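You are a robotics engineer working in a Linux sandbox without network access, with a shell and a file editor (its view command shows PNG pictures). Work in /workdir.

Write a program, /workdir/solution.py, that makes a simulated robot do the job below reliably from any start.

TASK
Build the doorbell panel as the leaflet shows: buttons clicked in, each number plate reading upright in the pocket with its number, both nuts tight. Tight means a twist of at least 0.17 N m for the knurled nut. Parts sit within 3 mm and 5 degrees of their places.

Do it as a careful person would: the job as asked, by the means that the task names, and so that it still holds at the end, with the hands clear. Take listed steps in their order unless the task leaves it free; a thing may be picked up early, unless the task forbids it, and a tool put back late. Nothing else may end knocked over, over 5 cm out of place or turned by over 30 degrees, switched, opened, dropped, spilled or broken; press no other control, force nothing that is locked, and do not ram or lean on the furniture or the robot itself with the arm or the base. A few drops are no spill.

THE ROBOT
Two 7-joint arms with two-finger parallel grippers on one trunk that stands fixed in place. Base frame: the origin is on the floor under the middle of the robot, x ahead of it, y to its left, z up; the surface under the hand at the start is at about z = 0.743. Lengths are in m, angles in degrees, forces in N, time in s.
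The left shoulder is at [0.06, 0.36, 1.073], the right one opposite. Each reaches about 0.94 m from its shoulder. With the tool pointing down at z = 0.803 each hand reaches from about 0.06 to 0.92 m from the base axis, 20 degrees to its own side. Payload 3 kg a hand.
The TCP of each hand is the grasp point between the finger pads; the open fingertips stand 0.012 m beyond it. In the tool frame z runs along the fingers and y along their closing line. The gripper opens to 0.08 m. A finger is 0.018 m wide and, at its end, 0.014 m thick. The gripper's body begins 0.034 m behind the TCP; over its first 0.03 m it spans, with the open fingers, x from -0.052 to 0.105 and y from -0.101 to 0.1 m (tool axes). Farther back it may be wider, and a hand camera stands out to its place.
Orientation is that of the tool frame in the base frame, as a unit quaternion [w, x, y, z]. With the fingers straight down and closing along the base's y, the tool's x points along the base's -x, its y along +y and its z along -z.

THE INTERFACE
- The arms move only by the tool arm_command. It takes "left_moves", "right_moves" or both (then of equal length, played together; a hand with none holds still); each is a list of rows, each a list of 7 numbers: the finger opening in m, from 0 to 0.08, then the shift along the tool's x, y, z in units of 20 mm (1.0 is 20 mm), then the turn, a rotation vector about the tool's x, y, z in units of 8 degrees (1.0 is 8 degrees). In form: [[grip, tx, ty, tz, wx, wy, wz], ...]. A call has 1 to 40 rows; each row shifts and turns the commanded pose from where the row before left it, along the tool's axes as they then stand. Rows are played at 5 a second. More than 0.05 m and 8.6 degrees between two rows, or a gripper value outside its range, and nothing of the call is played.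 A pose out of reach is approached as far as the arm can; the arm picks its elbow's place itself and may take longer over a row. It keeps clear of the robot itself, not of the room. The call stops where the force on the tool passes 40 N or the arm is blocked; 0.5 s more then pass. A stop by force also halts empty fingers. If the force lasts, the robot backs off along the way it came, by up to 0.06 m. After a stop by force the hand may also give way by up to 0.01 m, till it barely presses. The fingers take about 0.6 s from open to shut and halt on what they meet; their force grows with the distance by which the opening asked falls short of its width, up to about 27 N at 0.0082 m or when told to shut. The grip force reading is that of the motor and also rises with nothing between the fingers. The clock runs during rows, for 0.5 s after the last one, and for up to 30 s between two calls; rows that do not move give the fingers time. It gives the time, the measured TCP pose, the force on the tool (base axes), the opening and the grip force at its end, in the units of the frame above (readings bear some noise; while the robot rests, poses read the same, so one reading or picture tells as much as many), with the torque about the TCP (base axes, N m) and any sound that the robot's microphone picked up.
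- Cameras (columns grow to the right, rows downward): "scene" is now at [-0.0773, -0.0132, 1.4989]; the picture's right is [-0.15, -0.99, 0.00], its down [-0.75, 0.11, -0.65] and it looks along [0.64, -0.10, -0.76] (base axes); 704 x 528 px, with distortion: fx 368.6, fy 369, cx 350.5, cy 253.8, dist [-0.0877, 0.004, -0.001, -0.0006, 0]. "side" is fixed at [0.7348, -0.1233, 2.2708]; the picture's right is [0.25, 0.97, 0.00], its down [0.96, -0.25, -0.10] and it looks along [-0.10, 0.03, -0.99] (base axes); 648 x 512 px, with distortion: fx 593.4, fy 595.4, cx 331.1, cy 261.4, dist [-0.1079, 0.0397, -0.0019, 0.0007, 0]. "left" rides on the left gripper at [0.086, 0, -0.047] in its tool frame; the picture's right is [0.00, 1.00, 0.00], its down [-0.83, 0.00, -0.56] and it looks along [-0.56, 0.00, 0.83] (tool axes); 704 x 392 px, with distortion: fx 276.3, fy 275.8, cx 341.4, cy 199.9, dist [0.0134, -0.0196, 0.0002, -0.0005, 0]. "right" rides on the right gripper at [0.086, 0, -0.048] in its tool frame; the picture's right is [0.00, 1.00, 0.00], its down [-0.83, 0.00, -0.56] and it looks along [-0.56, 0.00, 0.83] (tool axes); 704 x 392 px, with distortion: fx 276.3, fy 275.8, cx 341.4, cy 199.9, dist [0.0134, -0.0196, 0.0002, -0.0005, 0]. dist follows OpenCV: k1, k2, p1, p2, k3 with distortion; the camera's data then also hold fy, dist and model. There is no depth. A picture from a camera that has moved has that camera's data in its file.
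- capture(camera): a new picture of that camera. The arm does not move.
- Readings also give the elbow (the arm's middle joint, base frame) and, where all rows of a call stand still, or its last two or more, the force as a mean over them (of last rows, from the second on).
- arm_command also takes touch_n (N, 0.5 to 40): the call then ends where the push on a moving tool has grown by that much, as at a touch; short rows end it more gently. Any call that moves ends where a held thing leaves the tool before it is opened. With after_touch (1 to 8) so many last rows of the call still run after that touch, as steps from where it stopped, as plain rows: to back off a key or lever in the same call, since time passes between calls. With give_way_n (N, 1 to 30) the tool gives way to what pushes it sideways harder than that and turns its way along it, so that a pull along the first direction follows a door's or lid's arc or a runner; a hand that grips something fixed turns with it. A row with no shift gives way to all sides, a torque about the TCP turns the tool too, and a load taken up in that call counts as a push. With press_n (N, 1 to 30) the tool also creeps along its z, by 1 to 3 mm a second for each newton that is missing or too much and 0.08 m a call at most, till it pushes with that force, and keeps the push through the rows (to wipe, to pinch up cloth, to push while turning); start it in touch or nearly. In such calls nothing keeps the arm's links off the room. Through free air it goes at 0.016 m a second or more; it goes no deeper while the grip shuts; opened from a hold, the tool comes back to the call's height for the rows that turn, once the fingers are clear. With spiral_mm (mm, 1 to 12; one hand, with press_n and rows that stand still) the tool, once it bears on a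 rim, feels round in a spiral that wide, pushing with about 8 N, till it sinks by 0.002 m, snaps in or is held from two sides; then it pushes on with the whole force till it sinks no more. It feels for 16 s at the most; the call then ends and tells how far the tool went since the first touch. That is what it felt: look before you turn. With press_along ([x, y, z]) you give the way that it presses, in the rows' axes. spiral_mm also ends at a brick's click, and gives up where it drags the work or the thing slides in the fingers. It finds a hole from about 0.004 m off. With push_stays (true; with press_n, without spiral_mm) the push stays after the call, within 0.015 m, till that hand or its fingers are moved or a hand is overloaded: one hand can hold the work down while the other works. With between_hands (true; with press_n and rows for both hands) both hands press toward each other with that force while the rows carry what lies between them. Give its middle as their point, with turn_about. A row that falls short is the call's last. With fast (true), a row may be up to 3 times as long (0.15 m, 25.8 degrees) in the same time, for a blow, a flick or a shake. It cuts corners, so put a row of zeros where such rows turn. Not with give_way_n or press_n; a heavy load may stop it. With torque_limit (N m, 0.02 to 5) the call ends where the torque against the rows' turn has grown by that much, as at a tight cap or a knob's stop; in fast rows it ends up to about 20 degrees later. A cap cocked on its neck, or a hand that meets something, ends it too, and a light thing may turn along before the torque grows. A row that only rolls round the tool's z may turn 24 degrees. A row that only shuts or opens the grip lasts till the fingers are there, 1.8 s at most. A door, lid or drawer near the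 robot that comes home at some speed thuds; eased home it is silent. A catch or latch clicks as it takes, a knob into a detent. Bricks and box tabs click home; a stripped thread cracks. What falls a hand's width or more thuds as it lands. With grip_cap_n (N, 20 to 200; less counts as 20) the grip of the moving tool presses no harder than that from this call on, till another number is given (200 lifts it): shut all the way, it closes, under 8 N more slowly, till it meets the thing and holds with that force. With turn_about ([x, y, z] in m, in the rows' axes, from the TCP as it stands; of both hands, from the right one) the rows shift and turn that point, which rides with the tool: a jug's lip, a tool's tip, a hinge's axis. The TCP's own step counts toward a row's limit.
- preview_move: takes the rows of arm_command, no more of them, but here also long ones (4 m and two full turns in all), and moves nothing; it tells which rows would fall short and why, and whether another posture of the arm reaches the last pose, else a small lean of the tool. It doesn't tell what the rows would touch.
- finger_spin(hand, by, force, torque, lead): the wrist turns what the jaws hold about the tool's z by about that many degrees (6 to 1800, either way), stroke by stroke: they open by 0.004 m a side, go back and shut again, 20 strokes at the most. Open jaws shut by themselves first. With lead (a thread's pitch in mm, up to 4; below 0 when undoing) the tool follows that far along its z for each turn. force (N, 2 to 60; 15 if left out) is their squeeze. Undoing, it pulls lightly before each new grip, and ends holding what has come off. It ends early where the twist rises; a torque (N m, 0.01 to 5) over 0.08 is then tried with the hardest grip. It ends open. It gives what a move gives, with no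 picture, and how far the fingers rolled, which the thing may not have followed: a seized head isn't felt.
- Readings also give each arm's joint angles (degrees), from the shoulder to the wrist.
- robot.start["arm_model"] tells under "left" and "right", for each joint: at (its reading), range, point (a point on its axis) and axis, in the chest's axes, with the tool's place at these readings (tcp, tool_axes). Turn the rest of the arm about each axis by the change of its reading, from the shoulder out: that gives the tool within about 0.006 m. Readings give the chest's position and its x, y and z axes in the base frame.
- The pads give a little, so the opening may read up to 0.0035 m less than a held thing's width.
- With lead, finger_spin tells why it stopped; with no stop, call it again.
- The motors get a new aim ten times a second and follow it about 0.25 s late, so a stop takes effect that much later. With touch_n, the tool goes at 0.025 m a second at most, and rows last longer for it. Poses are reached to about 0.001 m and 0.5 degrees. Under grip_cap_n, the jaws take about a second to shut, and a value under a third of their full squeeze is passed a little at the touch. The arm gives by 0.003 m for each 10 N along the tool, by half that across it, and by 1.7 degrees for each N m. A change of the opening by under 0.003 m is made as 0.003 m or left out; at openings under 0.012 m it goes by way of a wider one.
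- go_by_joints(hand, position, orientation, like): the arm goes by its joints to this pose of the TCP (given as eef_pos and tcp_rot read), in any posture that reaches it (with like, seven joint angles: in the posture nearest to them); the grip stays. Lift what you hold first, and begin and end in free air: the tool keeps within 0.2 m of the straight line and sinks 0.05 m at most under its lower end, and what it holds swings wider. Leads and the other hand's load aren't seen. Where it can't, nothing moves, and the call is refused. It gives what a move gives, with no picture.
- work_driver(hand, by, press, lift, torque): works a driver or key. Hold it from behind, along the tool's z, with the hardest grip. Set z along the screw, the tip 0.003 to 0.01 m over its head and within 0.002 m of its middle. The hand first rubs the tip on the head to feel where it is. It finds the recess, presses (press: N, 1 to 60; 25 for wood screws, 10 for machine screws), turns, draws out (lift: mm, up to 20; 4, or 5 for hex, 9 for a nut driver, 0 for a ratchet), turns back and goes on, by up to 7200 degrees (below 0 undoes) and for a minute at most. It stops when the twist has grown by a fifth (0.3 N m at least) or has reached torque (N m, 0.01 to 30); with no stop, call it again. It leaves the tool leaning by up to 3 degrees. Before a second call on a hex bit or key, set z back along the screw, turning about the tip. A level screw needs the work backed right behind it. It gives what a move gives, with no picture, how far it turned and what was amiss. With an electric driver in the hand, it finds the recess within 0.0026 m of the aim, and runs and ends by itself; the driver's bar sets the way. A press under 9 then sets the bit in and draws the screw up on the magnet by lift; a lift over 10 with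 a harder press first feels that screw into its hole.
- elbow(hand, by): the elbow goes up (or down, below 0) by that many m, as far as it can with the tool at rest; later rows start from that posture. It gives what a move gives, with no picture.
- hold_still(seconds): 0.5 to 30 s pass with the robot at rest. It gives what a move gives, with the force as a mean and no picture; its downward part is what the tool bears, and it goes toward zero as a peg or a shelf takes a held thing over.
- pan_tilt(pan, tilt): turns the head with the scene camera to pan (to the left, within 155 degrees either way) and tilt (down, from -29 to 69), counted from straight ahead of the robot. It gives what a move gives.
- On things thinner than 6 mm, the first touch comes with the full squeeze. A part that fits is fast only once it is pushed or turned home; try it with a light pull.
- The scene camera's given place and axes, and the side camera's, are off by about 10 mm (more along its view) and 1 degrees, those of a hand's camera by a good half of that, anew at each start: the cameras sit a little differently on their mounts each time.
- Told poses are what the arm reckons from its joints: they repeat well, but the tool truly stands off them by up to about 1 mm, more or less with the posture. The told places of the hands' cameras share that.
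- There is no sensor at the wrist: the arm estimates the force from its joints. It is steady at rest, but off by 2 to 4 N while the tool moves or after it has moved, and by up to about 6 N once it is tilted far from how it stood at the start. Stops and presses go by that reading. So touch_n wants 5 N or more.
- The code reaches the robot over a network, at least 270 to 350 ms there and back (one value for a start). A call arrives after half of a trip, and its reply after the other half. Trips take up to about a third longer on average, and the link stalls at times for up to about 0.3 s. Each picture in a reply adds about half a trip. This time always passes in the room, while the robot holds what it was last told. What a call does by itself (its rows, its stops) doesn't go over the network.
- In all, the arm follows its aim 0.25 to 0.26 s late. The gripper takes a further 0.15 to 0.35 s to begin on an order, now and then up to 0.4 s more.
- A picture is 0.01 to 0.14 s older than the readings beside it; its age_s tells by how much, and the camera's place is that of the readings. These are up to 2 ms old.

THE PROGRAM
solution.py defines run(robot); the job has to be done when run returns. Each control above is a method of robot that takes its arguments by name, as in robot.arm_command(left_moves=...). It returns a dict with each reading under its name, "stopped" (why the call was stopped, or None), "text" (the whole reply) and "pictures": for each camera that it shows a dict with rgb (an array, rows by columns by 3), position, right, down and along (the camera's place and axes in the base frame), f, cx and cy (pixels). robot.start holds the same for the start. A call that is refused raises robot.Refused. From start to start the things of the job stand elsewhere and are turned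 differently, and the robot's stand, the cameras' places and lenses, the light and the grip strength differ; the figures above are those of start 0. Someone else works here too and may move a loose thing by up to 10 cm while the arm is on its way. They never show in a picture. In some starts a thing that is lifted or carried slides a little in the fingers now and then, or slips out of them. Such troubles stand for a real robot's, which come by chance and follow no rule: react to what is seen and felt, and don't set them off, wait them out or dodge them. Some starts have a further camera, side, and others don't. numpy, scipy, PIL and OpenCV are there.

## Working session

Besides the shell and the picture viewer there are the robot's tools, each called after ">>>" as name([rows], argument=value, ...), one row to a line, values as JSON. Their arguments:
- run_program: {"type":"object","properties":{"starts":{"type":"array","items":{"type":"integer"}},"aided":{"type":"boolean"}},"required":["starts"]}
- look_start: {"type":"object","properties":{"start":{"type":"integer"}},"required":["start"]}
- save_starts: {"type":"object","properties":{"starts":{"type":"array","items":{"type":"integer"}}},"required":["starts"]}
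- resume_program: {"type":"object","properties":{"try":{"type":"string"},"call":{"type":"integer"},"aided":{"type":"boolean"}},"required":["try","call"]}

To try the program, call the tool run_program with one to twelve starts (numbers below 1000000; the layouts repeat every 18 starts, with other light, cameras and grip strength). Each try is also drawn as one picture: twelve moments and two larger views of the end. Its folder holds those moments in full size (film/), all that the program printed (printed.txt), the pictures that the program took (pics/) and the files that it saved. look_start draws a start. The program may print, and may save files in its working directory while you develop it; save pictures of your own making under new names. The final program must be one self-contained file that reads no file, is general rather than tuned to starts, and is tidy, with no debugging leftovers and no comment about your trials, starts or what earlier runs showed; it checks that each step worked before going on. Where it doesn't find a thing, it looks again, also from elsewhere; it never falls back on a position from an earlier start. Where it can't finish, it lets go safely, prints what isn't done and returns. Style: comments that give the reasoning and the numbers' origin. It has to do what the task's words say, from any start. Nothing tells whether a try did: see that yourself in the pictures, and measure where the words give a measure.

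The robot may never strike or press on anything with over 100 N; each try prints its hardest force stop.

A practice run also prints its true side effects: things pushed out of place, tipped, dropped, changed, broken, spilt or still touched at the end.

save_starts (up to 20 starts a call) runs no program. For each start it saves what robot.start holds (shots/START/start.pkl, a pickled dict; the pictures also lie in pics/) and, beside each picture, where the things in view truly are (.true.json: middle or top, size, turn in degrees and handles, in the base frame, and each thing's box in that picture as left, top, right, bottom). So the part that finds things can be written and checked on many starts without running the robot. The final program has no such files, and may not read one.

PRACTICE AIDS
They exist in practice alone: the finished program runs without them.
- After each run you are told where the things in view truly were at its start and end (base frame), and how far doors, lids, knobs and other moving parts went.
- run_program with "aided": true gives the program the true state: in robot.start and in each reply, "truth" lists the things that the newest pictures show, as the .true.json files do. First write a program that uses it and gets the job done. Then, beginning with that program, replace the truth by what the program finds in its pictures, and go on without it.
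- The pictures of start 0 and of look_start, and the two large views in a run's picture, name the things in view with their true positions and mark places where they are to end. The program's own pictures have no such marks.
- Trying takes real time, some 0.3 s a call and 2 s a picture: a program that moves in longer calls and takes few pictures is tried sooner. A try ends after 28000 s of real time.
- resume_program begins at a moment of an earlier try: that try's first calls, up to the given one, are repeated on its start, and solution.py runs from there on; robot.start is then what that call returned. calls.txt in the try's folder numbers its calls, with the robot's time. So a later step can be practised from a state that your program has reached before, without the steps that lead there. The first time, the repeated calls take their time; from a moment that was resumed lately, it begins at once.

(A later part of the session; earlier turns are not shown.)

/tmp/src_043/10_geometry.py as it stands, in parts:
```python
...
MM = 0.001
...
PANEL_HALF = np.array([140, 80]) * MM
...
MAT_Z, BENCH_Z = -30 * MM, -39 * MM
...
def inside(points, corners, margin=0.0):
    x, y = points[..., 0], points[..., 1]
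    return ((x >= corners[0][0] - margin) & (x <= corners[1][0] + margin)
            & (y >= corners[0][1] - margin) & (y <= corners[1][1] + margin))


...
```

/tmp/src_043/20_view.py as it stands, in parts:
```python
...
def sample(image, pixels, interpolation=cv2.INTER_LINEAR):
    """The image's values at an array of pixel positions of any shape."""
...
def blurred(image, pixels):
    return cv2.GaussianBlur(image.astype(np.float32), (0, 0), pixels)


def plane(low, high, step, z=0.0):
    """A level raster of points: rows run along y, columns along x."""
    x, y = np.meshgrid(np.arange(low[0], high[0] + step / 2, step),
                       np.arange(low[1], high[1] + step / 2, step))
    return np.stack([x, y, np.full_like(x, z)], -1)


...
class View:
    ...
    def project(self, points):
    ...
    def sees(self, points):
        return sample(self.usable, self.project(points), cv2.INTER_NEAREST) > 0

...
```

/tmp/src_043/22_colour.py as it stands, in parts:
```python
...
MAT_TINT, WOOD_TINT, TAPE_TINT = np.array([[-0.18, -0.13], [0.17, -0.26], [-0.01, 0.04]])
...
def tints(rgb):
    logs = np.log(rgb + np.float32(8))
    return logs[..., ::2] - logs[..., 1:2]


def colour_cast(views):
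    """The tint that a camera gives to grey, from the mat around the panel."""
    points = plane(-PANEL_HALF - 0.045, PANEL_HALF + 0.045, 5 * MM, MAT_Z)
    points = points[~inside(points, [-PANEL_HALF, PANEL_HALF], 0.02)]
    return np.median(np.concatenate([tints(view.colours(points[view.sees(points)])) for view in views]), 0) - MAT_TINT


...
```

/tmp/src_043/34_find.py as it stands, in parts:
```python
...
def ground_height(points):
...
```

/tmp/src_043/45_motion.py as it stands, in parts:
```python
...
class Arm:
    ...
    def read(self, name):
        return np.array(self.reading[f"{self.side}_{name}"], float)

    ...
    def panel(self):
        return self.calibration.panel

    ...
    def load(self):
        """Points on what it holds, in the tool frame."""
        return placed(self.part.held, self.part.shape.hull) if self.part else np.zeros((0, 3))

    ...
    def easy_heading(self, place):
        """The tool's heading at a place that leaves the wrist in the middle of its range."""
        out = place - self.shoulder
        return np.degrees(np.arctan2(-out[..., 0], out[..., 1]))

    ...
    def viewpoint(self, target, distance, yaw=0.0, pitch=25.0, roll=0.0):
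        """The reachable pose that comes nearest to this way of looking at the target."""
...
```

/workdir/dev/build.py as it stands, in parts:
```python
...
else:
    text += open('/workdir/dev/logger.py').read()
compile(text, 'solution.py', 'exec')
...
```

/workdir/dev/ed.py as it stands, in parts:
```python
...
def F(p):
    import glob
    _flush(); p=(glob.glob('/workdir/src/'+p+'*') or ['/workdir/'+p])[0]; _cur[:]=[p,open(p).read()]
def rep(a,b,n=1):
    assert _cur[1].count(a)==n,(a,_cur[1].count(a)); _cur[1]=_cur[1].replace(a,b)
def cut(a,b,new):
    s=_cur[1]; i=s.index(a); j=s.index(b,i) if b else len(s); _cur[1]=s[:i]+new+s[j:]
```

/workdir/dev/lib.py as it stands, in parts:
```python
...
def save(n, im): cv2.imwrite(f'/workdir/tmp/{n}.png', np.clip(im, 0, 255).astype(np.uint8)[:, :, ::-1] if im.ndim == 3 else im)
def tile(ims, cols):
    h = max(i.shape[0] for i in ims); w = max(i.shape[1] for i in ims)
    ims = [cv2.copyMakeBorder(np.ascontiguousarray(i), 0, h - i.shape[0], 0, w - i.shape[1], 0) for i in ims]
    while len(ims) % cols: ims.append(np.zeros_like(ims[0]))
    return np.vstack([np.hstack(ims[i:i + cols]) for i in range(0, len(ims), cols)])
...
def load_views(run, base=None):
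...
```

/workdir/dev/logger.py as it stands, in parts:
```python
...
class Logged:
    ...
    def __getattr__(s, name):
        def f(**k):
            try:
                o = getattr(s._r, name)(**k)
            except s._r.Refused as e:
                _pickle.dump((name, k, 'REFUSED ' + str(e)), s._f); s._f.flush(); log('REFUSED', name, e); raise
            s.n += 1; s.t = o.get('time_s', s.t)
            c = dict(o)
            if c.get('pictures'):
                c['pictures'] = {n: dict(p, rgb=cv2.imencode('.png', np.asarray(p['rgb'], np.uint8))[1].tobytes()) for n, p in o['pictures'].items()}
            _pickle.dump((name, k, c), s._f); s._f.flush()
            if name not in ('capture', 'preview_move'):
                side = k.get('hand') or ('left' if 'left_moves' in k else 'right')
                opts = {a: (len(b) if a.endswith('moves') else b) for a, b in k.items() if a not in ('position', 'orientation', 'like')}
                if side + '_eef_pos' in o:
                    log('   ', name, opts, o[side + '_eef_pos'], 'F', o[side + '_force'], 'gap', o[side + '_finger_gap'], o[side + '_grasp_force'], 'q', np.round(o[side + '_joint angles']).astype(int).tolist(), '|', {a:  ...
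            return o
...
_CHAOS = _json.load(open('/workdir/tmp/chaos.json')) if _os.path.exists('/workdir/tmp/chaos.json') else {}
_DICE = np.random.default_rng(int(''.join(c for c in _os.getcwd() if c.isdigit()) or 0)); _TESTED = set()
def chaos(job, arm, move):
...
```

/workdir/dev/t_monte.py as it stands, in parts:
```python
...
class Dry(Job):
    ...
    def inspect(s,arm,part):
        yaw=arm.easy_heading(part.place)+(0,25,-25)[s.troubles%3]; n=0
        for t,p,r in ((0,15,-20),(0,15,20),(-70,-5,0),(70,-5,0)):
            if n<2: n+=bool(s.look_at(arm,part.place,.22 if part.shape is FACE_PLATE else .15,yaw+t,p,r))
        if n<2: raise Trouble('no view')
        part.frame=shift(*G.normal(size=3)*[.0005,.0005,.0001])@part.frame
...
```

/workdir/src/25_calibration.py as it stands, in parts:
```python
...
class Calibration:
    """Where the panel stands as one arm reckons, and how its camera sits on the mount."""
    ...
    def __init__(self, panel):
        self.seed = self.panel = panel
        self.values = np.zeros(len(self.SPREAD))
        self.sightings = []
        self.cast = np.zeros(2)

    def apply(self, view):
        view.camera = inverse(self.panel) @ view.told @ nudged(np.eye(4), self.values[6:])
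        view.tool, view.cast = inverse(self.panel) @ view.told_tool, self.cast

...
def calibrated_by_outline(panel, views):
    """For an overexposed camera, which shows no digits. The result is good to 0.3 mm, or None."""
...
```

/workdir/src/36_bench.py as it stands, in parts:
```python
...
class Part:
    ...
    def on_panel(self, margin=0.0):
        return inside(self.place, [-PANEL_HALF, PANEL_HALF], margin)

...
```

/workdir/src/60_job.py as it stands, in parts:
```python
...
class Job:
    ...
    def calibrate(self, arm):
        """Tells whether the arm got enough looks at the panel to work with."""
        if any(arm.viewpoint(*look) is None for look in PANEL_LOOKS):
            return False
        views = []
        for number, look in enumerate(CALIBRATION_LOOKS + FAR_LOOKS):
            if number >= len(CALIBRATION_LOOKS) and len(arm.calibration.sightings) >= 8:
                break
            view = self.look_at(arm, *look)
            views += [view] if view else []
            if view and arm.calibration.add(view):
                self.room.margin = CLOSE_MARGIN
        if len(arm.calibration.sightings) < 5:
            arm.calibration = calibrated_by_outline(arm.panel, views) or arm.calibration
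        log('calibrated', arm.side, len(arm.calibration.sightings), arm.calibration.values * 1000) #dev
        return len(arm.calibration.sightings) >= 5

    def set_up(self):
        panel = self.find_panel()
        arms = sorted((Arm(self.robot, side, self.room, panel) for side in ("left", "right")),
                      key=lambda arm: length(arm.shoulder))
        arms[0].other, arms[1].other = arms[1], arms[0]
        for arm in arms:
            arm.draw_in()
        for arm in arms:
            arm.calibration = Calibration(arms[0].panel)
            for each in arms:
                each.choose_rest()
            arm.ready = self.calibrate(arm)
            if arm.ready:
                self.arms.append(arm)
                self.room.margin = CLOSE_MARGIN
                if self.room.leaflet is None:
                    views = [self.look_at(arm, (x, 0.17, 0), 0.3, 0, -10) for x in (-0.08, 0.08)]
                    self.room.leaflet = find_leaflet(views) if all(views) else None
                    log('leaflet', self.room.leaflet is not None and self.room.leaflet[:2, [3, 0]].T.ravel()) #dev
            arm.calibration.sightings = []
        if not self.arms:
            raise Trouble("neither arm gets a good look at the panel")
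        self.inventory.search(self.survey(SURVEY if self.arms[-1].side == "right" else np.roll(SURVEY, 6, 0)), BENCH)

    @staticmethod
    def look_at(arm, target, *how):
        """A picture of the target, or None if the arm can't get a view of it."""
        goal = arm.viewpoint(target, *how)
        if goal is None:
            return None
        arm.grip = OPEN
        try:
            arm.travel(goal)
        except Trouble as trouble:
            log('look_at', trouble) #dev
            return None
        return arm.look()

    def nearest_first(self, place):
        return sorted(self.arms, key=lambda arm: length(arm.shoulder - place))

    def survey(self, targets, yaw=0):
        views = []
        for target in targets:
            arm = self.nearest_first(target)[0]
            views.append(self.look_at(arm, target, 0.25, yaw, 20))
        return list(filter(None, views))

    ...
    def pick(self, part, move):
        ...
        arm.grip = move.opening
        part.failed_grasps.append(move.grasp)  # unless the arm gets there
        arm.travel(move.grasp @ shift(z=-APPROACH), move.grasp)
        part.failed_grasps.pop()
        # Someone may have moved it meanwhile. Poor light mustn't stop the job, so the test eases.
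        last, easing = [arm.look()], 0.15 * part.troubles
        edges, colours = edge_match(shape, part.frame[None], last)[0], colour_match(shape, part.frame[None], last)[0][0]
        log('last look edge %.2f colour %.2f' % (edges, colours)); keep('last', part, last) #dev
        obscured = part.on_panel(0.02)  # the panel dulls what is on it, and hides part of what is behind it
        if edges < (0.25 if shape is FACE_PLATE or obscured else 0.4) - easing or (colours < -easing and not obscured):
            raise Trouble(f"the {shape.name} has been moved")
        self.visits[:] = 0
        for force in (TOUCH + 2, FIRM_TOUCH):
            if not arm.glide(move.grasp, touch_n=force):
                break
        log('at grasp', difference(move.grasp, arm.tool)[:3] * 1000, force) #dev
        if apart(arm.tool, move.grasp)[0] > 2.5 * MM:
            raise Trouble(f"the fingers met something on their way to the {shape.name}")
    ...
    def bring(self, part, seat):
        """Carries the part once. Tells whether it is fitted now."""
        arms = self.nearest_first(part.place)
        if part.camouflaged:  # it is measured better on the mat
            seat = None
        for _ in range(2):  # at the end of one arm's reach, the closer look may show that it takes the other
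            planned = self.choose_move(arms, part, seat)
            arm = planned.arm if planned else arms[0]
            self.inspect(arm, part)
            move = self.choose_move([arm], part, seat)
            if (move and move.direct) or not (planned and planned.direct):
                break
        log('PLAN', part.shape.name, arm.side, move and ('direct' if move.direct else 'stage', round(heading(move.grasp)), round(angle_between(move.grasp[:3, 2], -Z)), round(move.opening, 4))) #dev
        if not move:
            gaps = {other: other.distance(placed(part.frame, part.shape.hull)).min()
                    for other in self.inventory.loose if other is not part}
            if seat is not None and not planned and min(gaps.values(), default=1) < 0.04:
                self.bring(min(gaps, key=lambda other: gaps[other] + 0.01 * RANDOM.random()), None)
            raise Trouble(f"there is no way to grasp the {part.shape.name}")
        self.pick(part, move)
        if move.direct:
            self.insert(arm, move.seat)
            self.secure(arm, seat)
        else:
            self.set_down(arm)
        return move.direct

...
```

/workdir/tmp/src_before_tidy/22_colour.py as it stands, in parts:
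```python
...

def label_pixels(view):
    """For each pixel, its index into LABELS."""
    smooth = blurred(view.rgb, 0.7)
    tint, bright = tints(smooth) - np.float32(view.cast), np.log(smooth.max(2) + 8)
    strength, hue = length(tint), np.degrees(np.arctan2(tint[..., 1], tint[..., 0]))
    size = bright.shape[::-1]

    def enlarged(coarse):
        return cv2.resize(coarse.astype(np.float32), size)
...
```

View /workdir/tmp/a.png

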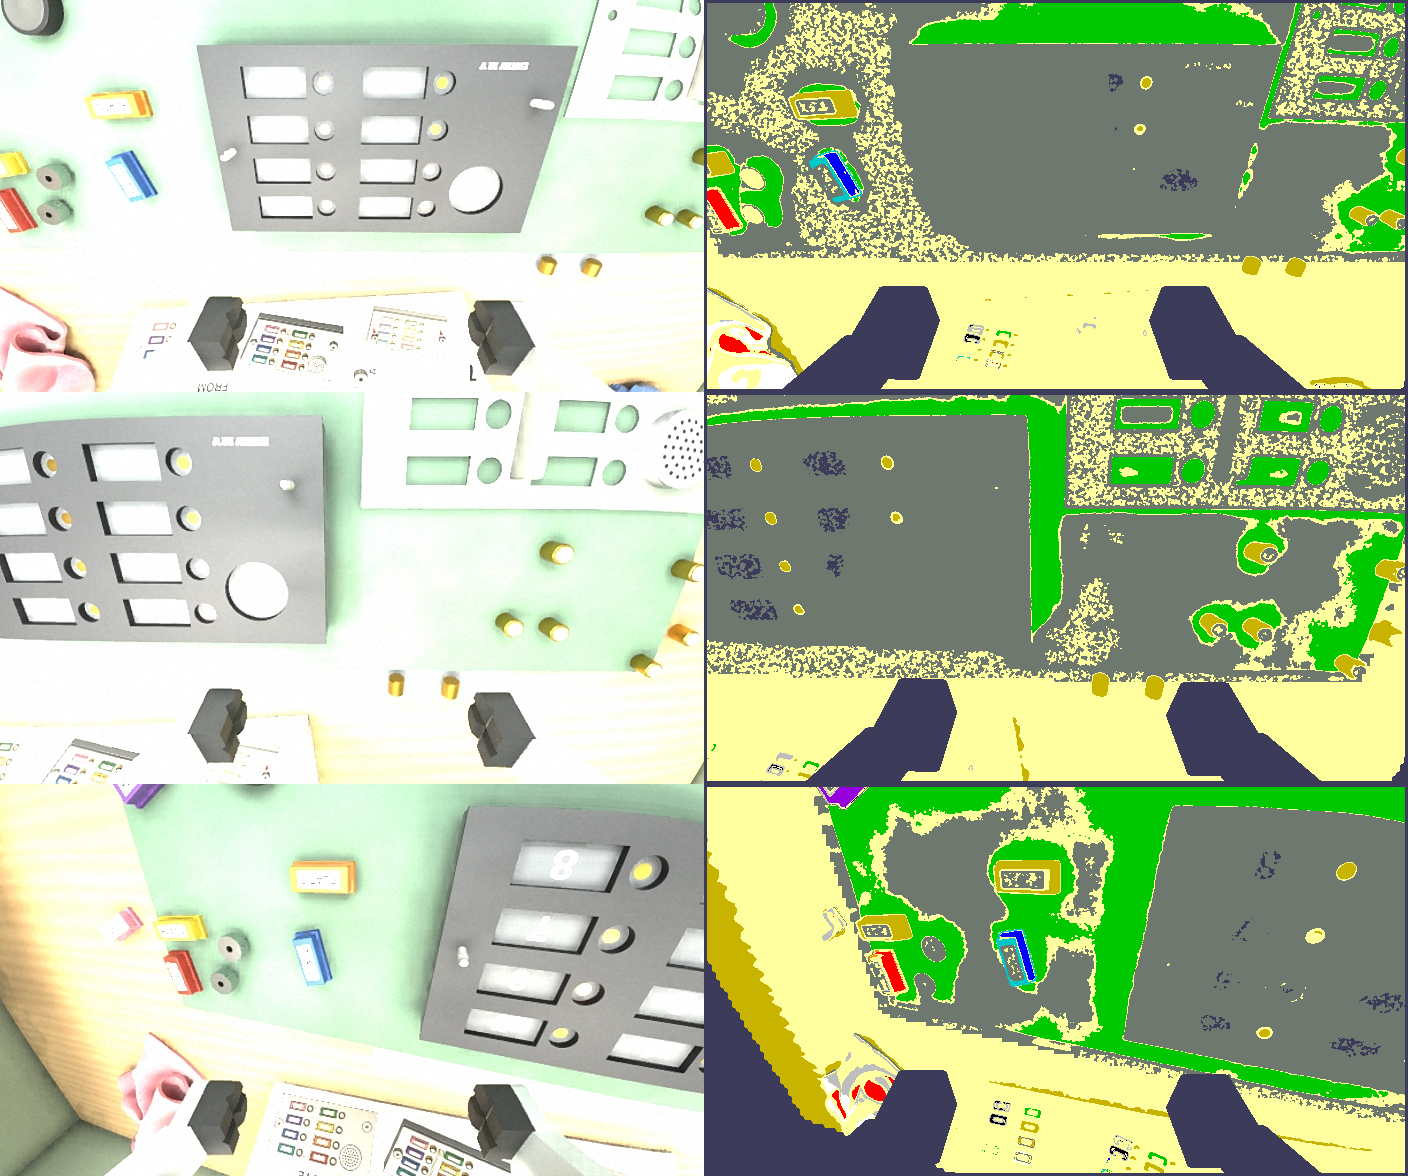

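```bash
cd /workdir && cat > /tmp/c6.py <<'E'
exec(open('/workdir/dev/lib.py').read())
run='043_start604'
st,views=load_views(run)
S=pickle.load(open(f'/workdir/runs/{run}/state_0.pkl','rb'))
a=S['arms'][0]; P=a['panel']
L=[v for v in views if v.side=='left'][:12]; R=[v for v in views if v.side=='right'][:12]
c=calibrated_by_outline(P,L); cr=Calibration(a['seed']); cr.values,cr.panel,cr.cast=a['values'],a['panel'],a['cast']; print(a['cast'])
for v in L: c.apply(v)
for v in R: cr.apply(v)
pts=plane((-.45,-.2),(.5,.2),3*MM).reshape(-1,3); pts[:,2]=ground_height(pts)
A=[];B=[]
for l,r in zip(L,R):
    ok=l.sees(pts)&r.sees(pts)
    def flat(v):
        g=v.rgb.astype(np.float32); m=blurred(g,2); sd=np.sqrt(np.maximum(blurred(blurred(g,1)**2,2.5)-blurred(blurred(g,1),2.5)**2,0)).max(2)
        return sample(m,v.project(pts)),sample(sd,v.project(pts))<4
    x,fx=flat(r); y,fy=flat(l); ok&=fx&fy
    A.append(x[ok]);B.append(y[ok])
A=np.concatenate(A);B=np.concatenate(B)
for lo in list(range(20,200,8)):
    print(lo+4,[ '%.0f'%np.median(B[m,k]) if (m:=(A[:,k]>=lo)&(A[:,k]<lo+8)).sum()>30 else '-' for k in range(3)],['%.1f'%np.median(A[m,k]) if (m:=(A[:,k]>=lo)&(A[:,k]<lo+8)).sum()>30 else '-' for k in range(3)])
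save('a',tile([np.asarray(st['pictures']['left']['rgb']),np.asarray(st['pictures']['right']['rgb'])],2))
E
OMP_NUM_THREADS=1 python3 /tmp/c6.py
```

```text
[ 0.018 -0.05 ]
24 ['-', '-', '-'] ['-', '-', '-']
32 ['-', '-', '-'] ['-', '-', '-']
40 ['-', '-', '-'] ['-', '-', '-']
48 ['-', '-', '190'] ['-', '-', '51.5']
56 ['189', '181', '129'] ['57.2', '57.2', '58.4']
64 ['132', '134', '134'] ['63.4', '63.5', '65.8']
72 ['143', '146', '149'] ['72.6', '72.7', '72.9']
80 ['155', '158', '156'] ['80.3', '80.6', '80.4']
88 ['165', '168', '170'] ['87.8', '88.0', '87.9']
96 ['188', '184', '188'] ['95.5', '95.1', '95.5']
104 ['209', '194', '219'] ['103.9', '102.9', '104.2']
112 ['222', '213', '229'] ['112.5', '111.4', '112.8']
120 ['234', '254', '239'] ['120.3', '121.1', '120.2']
128 ['244', '254', '248'] ['128.1', '128.3', '128.3']
136 ['244', '254', '248'] ['135.4', '136.5', '135.5']
144 ['245', '254', '254'] ['142.3', '144.3', '143.1']
152 ['254', '254', '254'] ['151.9', '152.3', '151.8']
160 ['254', '254', '254'] ['159.7', '159.2', '159.5']
168 ['254', '254', '254'] ['169.9', '167.1', '168.2']
176 ['254', '254', '254'] ['176.5', '176.2', '175.3']
184 ['254', '254', '254'] ['183.5', '184.3', '183.9']
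192 ['254', '254', '254'] ['192.4', '192.0', '192.4']
200 ['254', '254', '254'] ['199.5', '199.6', '197.8']
```

```bash
cd /workdir && sed -n '/def viewpoint/,/def room_around/p' src/45_motion.py | head -40; sed -n '/def travel/,$p' src/45_motion.py | head -120; grep -n "colour_cast" -r src dev | cut -c1-140
```

```text
    def viewpoint(self, target, distance, yaw=0.0, pitch=25.0, roll=0.0):
        """The reachable pose that comes nearest to this way of looking at the target."""
        farther, turned, pitched, rolled = grid([1, 1.25, 1.6], np.arange(-80, 81, 20),
                                                np.arange(-60, 31, 10), np.arange(-45, 46, 15))
        goals = (aim(target, yaw + turned, pitch + pitched, roll + rolled)
                 @ pose(-CAMERA - distance * farther[:, None] * SIGHT))
        costs = ((farther - 1) / 0.4) ** 2 + (turned / 40) ** 2 + (pitched / 25) ** 2 + (rolled / 25) ** 2
        high = (self.lowest(goals) > 0.03) & (goals[:, 2, 2] < -0.6)
        return self.first_fit(goals[high], costs[high], min(self.room.margin, 40 * MM))

    def way_up(self, tool, room_at):
        """Poses that lead up to cruising height, first as far as needed out from under what hangs above."""
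        low, high = (shift(z=max(0.0, height - self.lowest(tool))) @ tool for height in (HOP, CRUISE))
        inward = -np.sign(tool[0, 3])
        ways = [np.array([tool, shift(inward * slant) @ low,
                          *(shift(inward * (slant + step), ahead * step) @ [low, high])])
                for slant in (0, 0.025) for ahead in (0, 1, -1) for step in (0, 0.025, 0.05, 0.08)]

        def shortfall(way):
            room = room_at(way)
            return max(min(room[0] - 2 * MM, self.room.margin) - room.min(), 0)

        return min(ways, key=shortfall) if shortfall(ways[0]) else ways[0]

    def routes(self, goal):
        """Ways to the goal, the shortest first: up, across by way of open space, and down.

        Each is a first leg, a posture to take after it (or None), and a second leg.
        """
        speed = CARRY_SPEED if self.part else FREE_SPEED
        start, joints = self.aimed, self.read("joint angles")
        rise = self.way_up(start, lambda way: self.room_around(*self.kinematics.follow(joints, self.panel @ way)))
        fall = self.way_up(goal, self.leeway)[::-1]
        # The wrist's range is under a full turn, so it decides which way round to go.
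        change = self.kinematics.solve(self.panel @ goal[None])[0][0] - joints
        by_joints = (change[0] + change[2]) * self.kinematics.axes[0, 2] + change[6] * self.kinematics.axes[6, 2]
        likely = by_joints + wrapped(heading(goal) - heading(start) - by_joints)
        hub = np.array([np.clip(self.shoulder[0], -0.2, 0.2), max(self.shoulder[1] + 0.4, -0.3), 0.12])
        hub[1] = max(hub[1], -0.12) if self.part else hub[1]  # a load stays over the bench
        detours = (0, 0), (0.25, 1), (0.5, 0), (0.55, 1), (0.85, 0.2), (1, 1)
    def travel(self, goal, *onward):
        """Goes to the goal once the other arm has made room. An empty hand may go by way of its rest."""
        self.other.park()
        try:
            self.go_in_stages(goal, *onward)
        except NoWay:
            if self.part:
                raise
            self.park()
            self.go(goal, *onward)

    def draw_in(self):
        """Takes a hand that starts close to a wall straight away from it."""
        way = shift(-np.sign(self.aimed[0, 3]) * np.array([0, self.room.margin])) @ self.aimed
        now, then = self.room_around(*self.kinematics.follow(self.read("joint angles"), self.panel @ way))
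        if now < min(then, self.room.margin):
            self.glide(way[1])

    def choose_rest(self):
        """A posture drawn back to the arm's own side, as far as the walls allow."""
        outward = 1 if self.side == "left" else -1
        swing, radius = grid(np.arange(-50, 46, 5), [0.34, 0.40])
        goals = (pose(self.kinematics.points[0]) @ turn(Z, outward * swing - 90)
                 @ aim(np.c_[0 * radius, radius, 0 * radius - 0.05]))
        joints, reached = self.kinematics.solve(goals)
        room = self.room_around(joints, reached)
        best = np.argmin(100 * radius - swing + 3000 * np.maximum(0.06 - room, 0))
        self.rest = joints[best] if room[best] > 0.02 else self.read("joint angles")

    def park(self):
        goal = self.kinematics.forward(self.rest)[0]
        if apart(self.told, goal)[0] > 0.03:
            self.go_in_stages(inverse(self.panel) @ goal)
src/25_calibration.py:58:            self.cast = colour_cast([each.view for each in self.sightings])
src/22_colour.py:37:def colour_cast(views):
dev/lib.py:66:            c = colour_cast(vs[:10])
```

```bash
cd /workdir && cat > /tmp/e.py <<'E'
exec(open('/workdir/dev/ed.py').read())
F('22')
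cut('def colour_cast(views):','def label_pixels','''def colour_traits(views):
    """The tint that a camera gives to grey, and whether it is overexposed. Both show on the mat around the panel."""
    points = plane(-PANEL_HALF - 0.045, PANEL_HALF + 0.045, 5 * MM, MAT_Z)
    points = points[~inside(points, [-PANEL_HALF, PANEL_HALF], 0.02)]
    colours = np.concatenate([view.colours(points[view.sees(points)]) for view in views])
    clipped = colours.max(1) > 245
    cast = np.median(tints(colours[~clipped | clipped.all()]), 0) - MAT_TINT
    return cast, np.median(colours.max(1)) > 195  # most parts are a third lighter than the mat, and then clip


''')
F('25')
rep("        self.cast = np.zeros(2)\n","        self.cast, self.dazzled = np.zeros(2), False\n")
rep("self.cast = colour_cast(","self.cast, self.dazzled = colour_traits(")
F('dev/lib.py')
rep("colour_cast(vs[:10])","colour_traits(vs[:10])[0]")
F('60')
rep('''                if self.room.leaflet is None:
''','''                if self.room.leaflet is None and not arm.calibration.dazzled:
''')
rep('''    def nearest_first(self, place):''','''    @staticmethod
    def observer(arm, place):
        """The arm that tells colours at a place for this one: itself, unless its camera is overexposed."""
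        other = arm.other
        helps = arm.calibration.dazzled and other.ready and not other.calibration.dazzled
        return other if helps and other.viewpoint(place, 0.15, other.easy_heading(place), 15) is not None else arm

    def nearest_first(self, place):''')
rep('''            arm = self.nearest_first(target)[0]
''','''            arm = self.observer(self.nearest_first(target)[0], target)
''')
rep('''            self.inspect(arm, part)
''','''            self.inspect(self.observer(arm, part.place), part)
''')
rep('''        obscured = part.on_panel(0.02)  # the panel dulls what is on it, and hides part of what is behind it
''','''        # The panel dulls what is on it, and hides some of what is behind it.
        obscured = part.on_panel(0.02) or arm.calibration.dazzled
''')
rep('''len(arm.calibration.sightings), arm.calibration.values * 1000) #dev''','''len(arm.calibration.sightings), arm.calibration.values * 1000, arm.calibration.cast, arm.calibration.dazzled) #dev''')
F('dev/logger.py')
rep('''            s.n += 1; s.t''','''            if name == 'capture' and k['camera'] in _GAIN:
                p = o['pictures'][k['camera']]; p['rgb'] = np.clip(np.asarray(p['rgb']) * _GAIN[k['camera']] / np.median(s.start['pictures'][k['camera']]['rgb']), 0, 254).astype(np.uint8)
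            s.n += 1; s.t''')
rep('''_DICE = np''','''_GAIN = _json.load(open('/workdir/tmp/gain.json')).get(_os.getcwd().split('start')[-1], {}) if _os.path.exists('/workdir/tmp/gain.json') else {}
_DICE = np''')
E
python3 /tmp/e.py && python3 dev/build.py && OMP_NUM_THREADS=1 python3 dev/t_monte.py 1 1 | tail -3; grep -n "leaflet" src/40_arm.py; grep -n "calibration" dev/t_monte.py | cut -c1-200
echo '{"611": {"right": 239}, "612": {"right": 190}, "613": {"left": 239}, "614": {"left": 185, "right": 175}}' > tmp/gain.json
cat > /tmp/c7.py <<'E'
exec(open('/workdir/dev/lib.py').read())
run='043_start604'
st,views=load_views(run)
S=pickle.load(open(f'/workdir/runs/{run}/state_0.pkl','rb'))
P=S['arms'][0]['panel']
vs=[v for v in views if v.side=='left'][:18]
c=calibrated_by_outline(P,vs); print(len(c.sightings),c.cast,c.dazzled)
E
OMP_NUM_THREADS=1 python3 /tmp/c7.py
```

```text
2507 lines
1 [-0.05 -0.46] yaw 7 cpu 28   arms 2, setup events 0
32:        # Till it has been seen, the leaflet is taken to fill all the space behind the tape.
33:        self.leaflet = None
44:        frame, half = self.leaflet, width / 2 + 10 * MM
16 [ 0.02  -0.027] True
```

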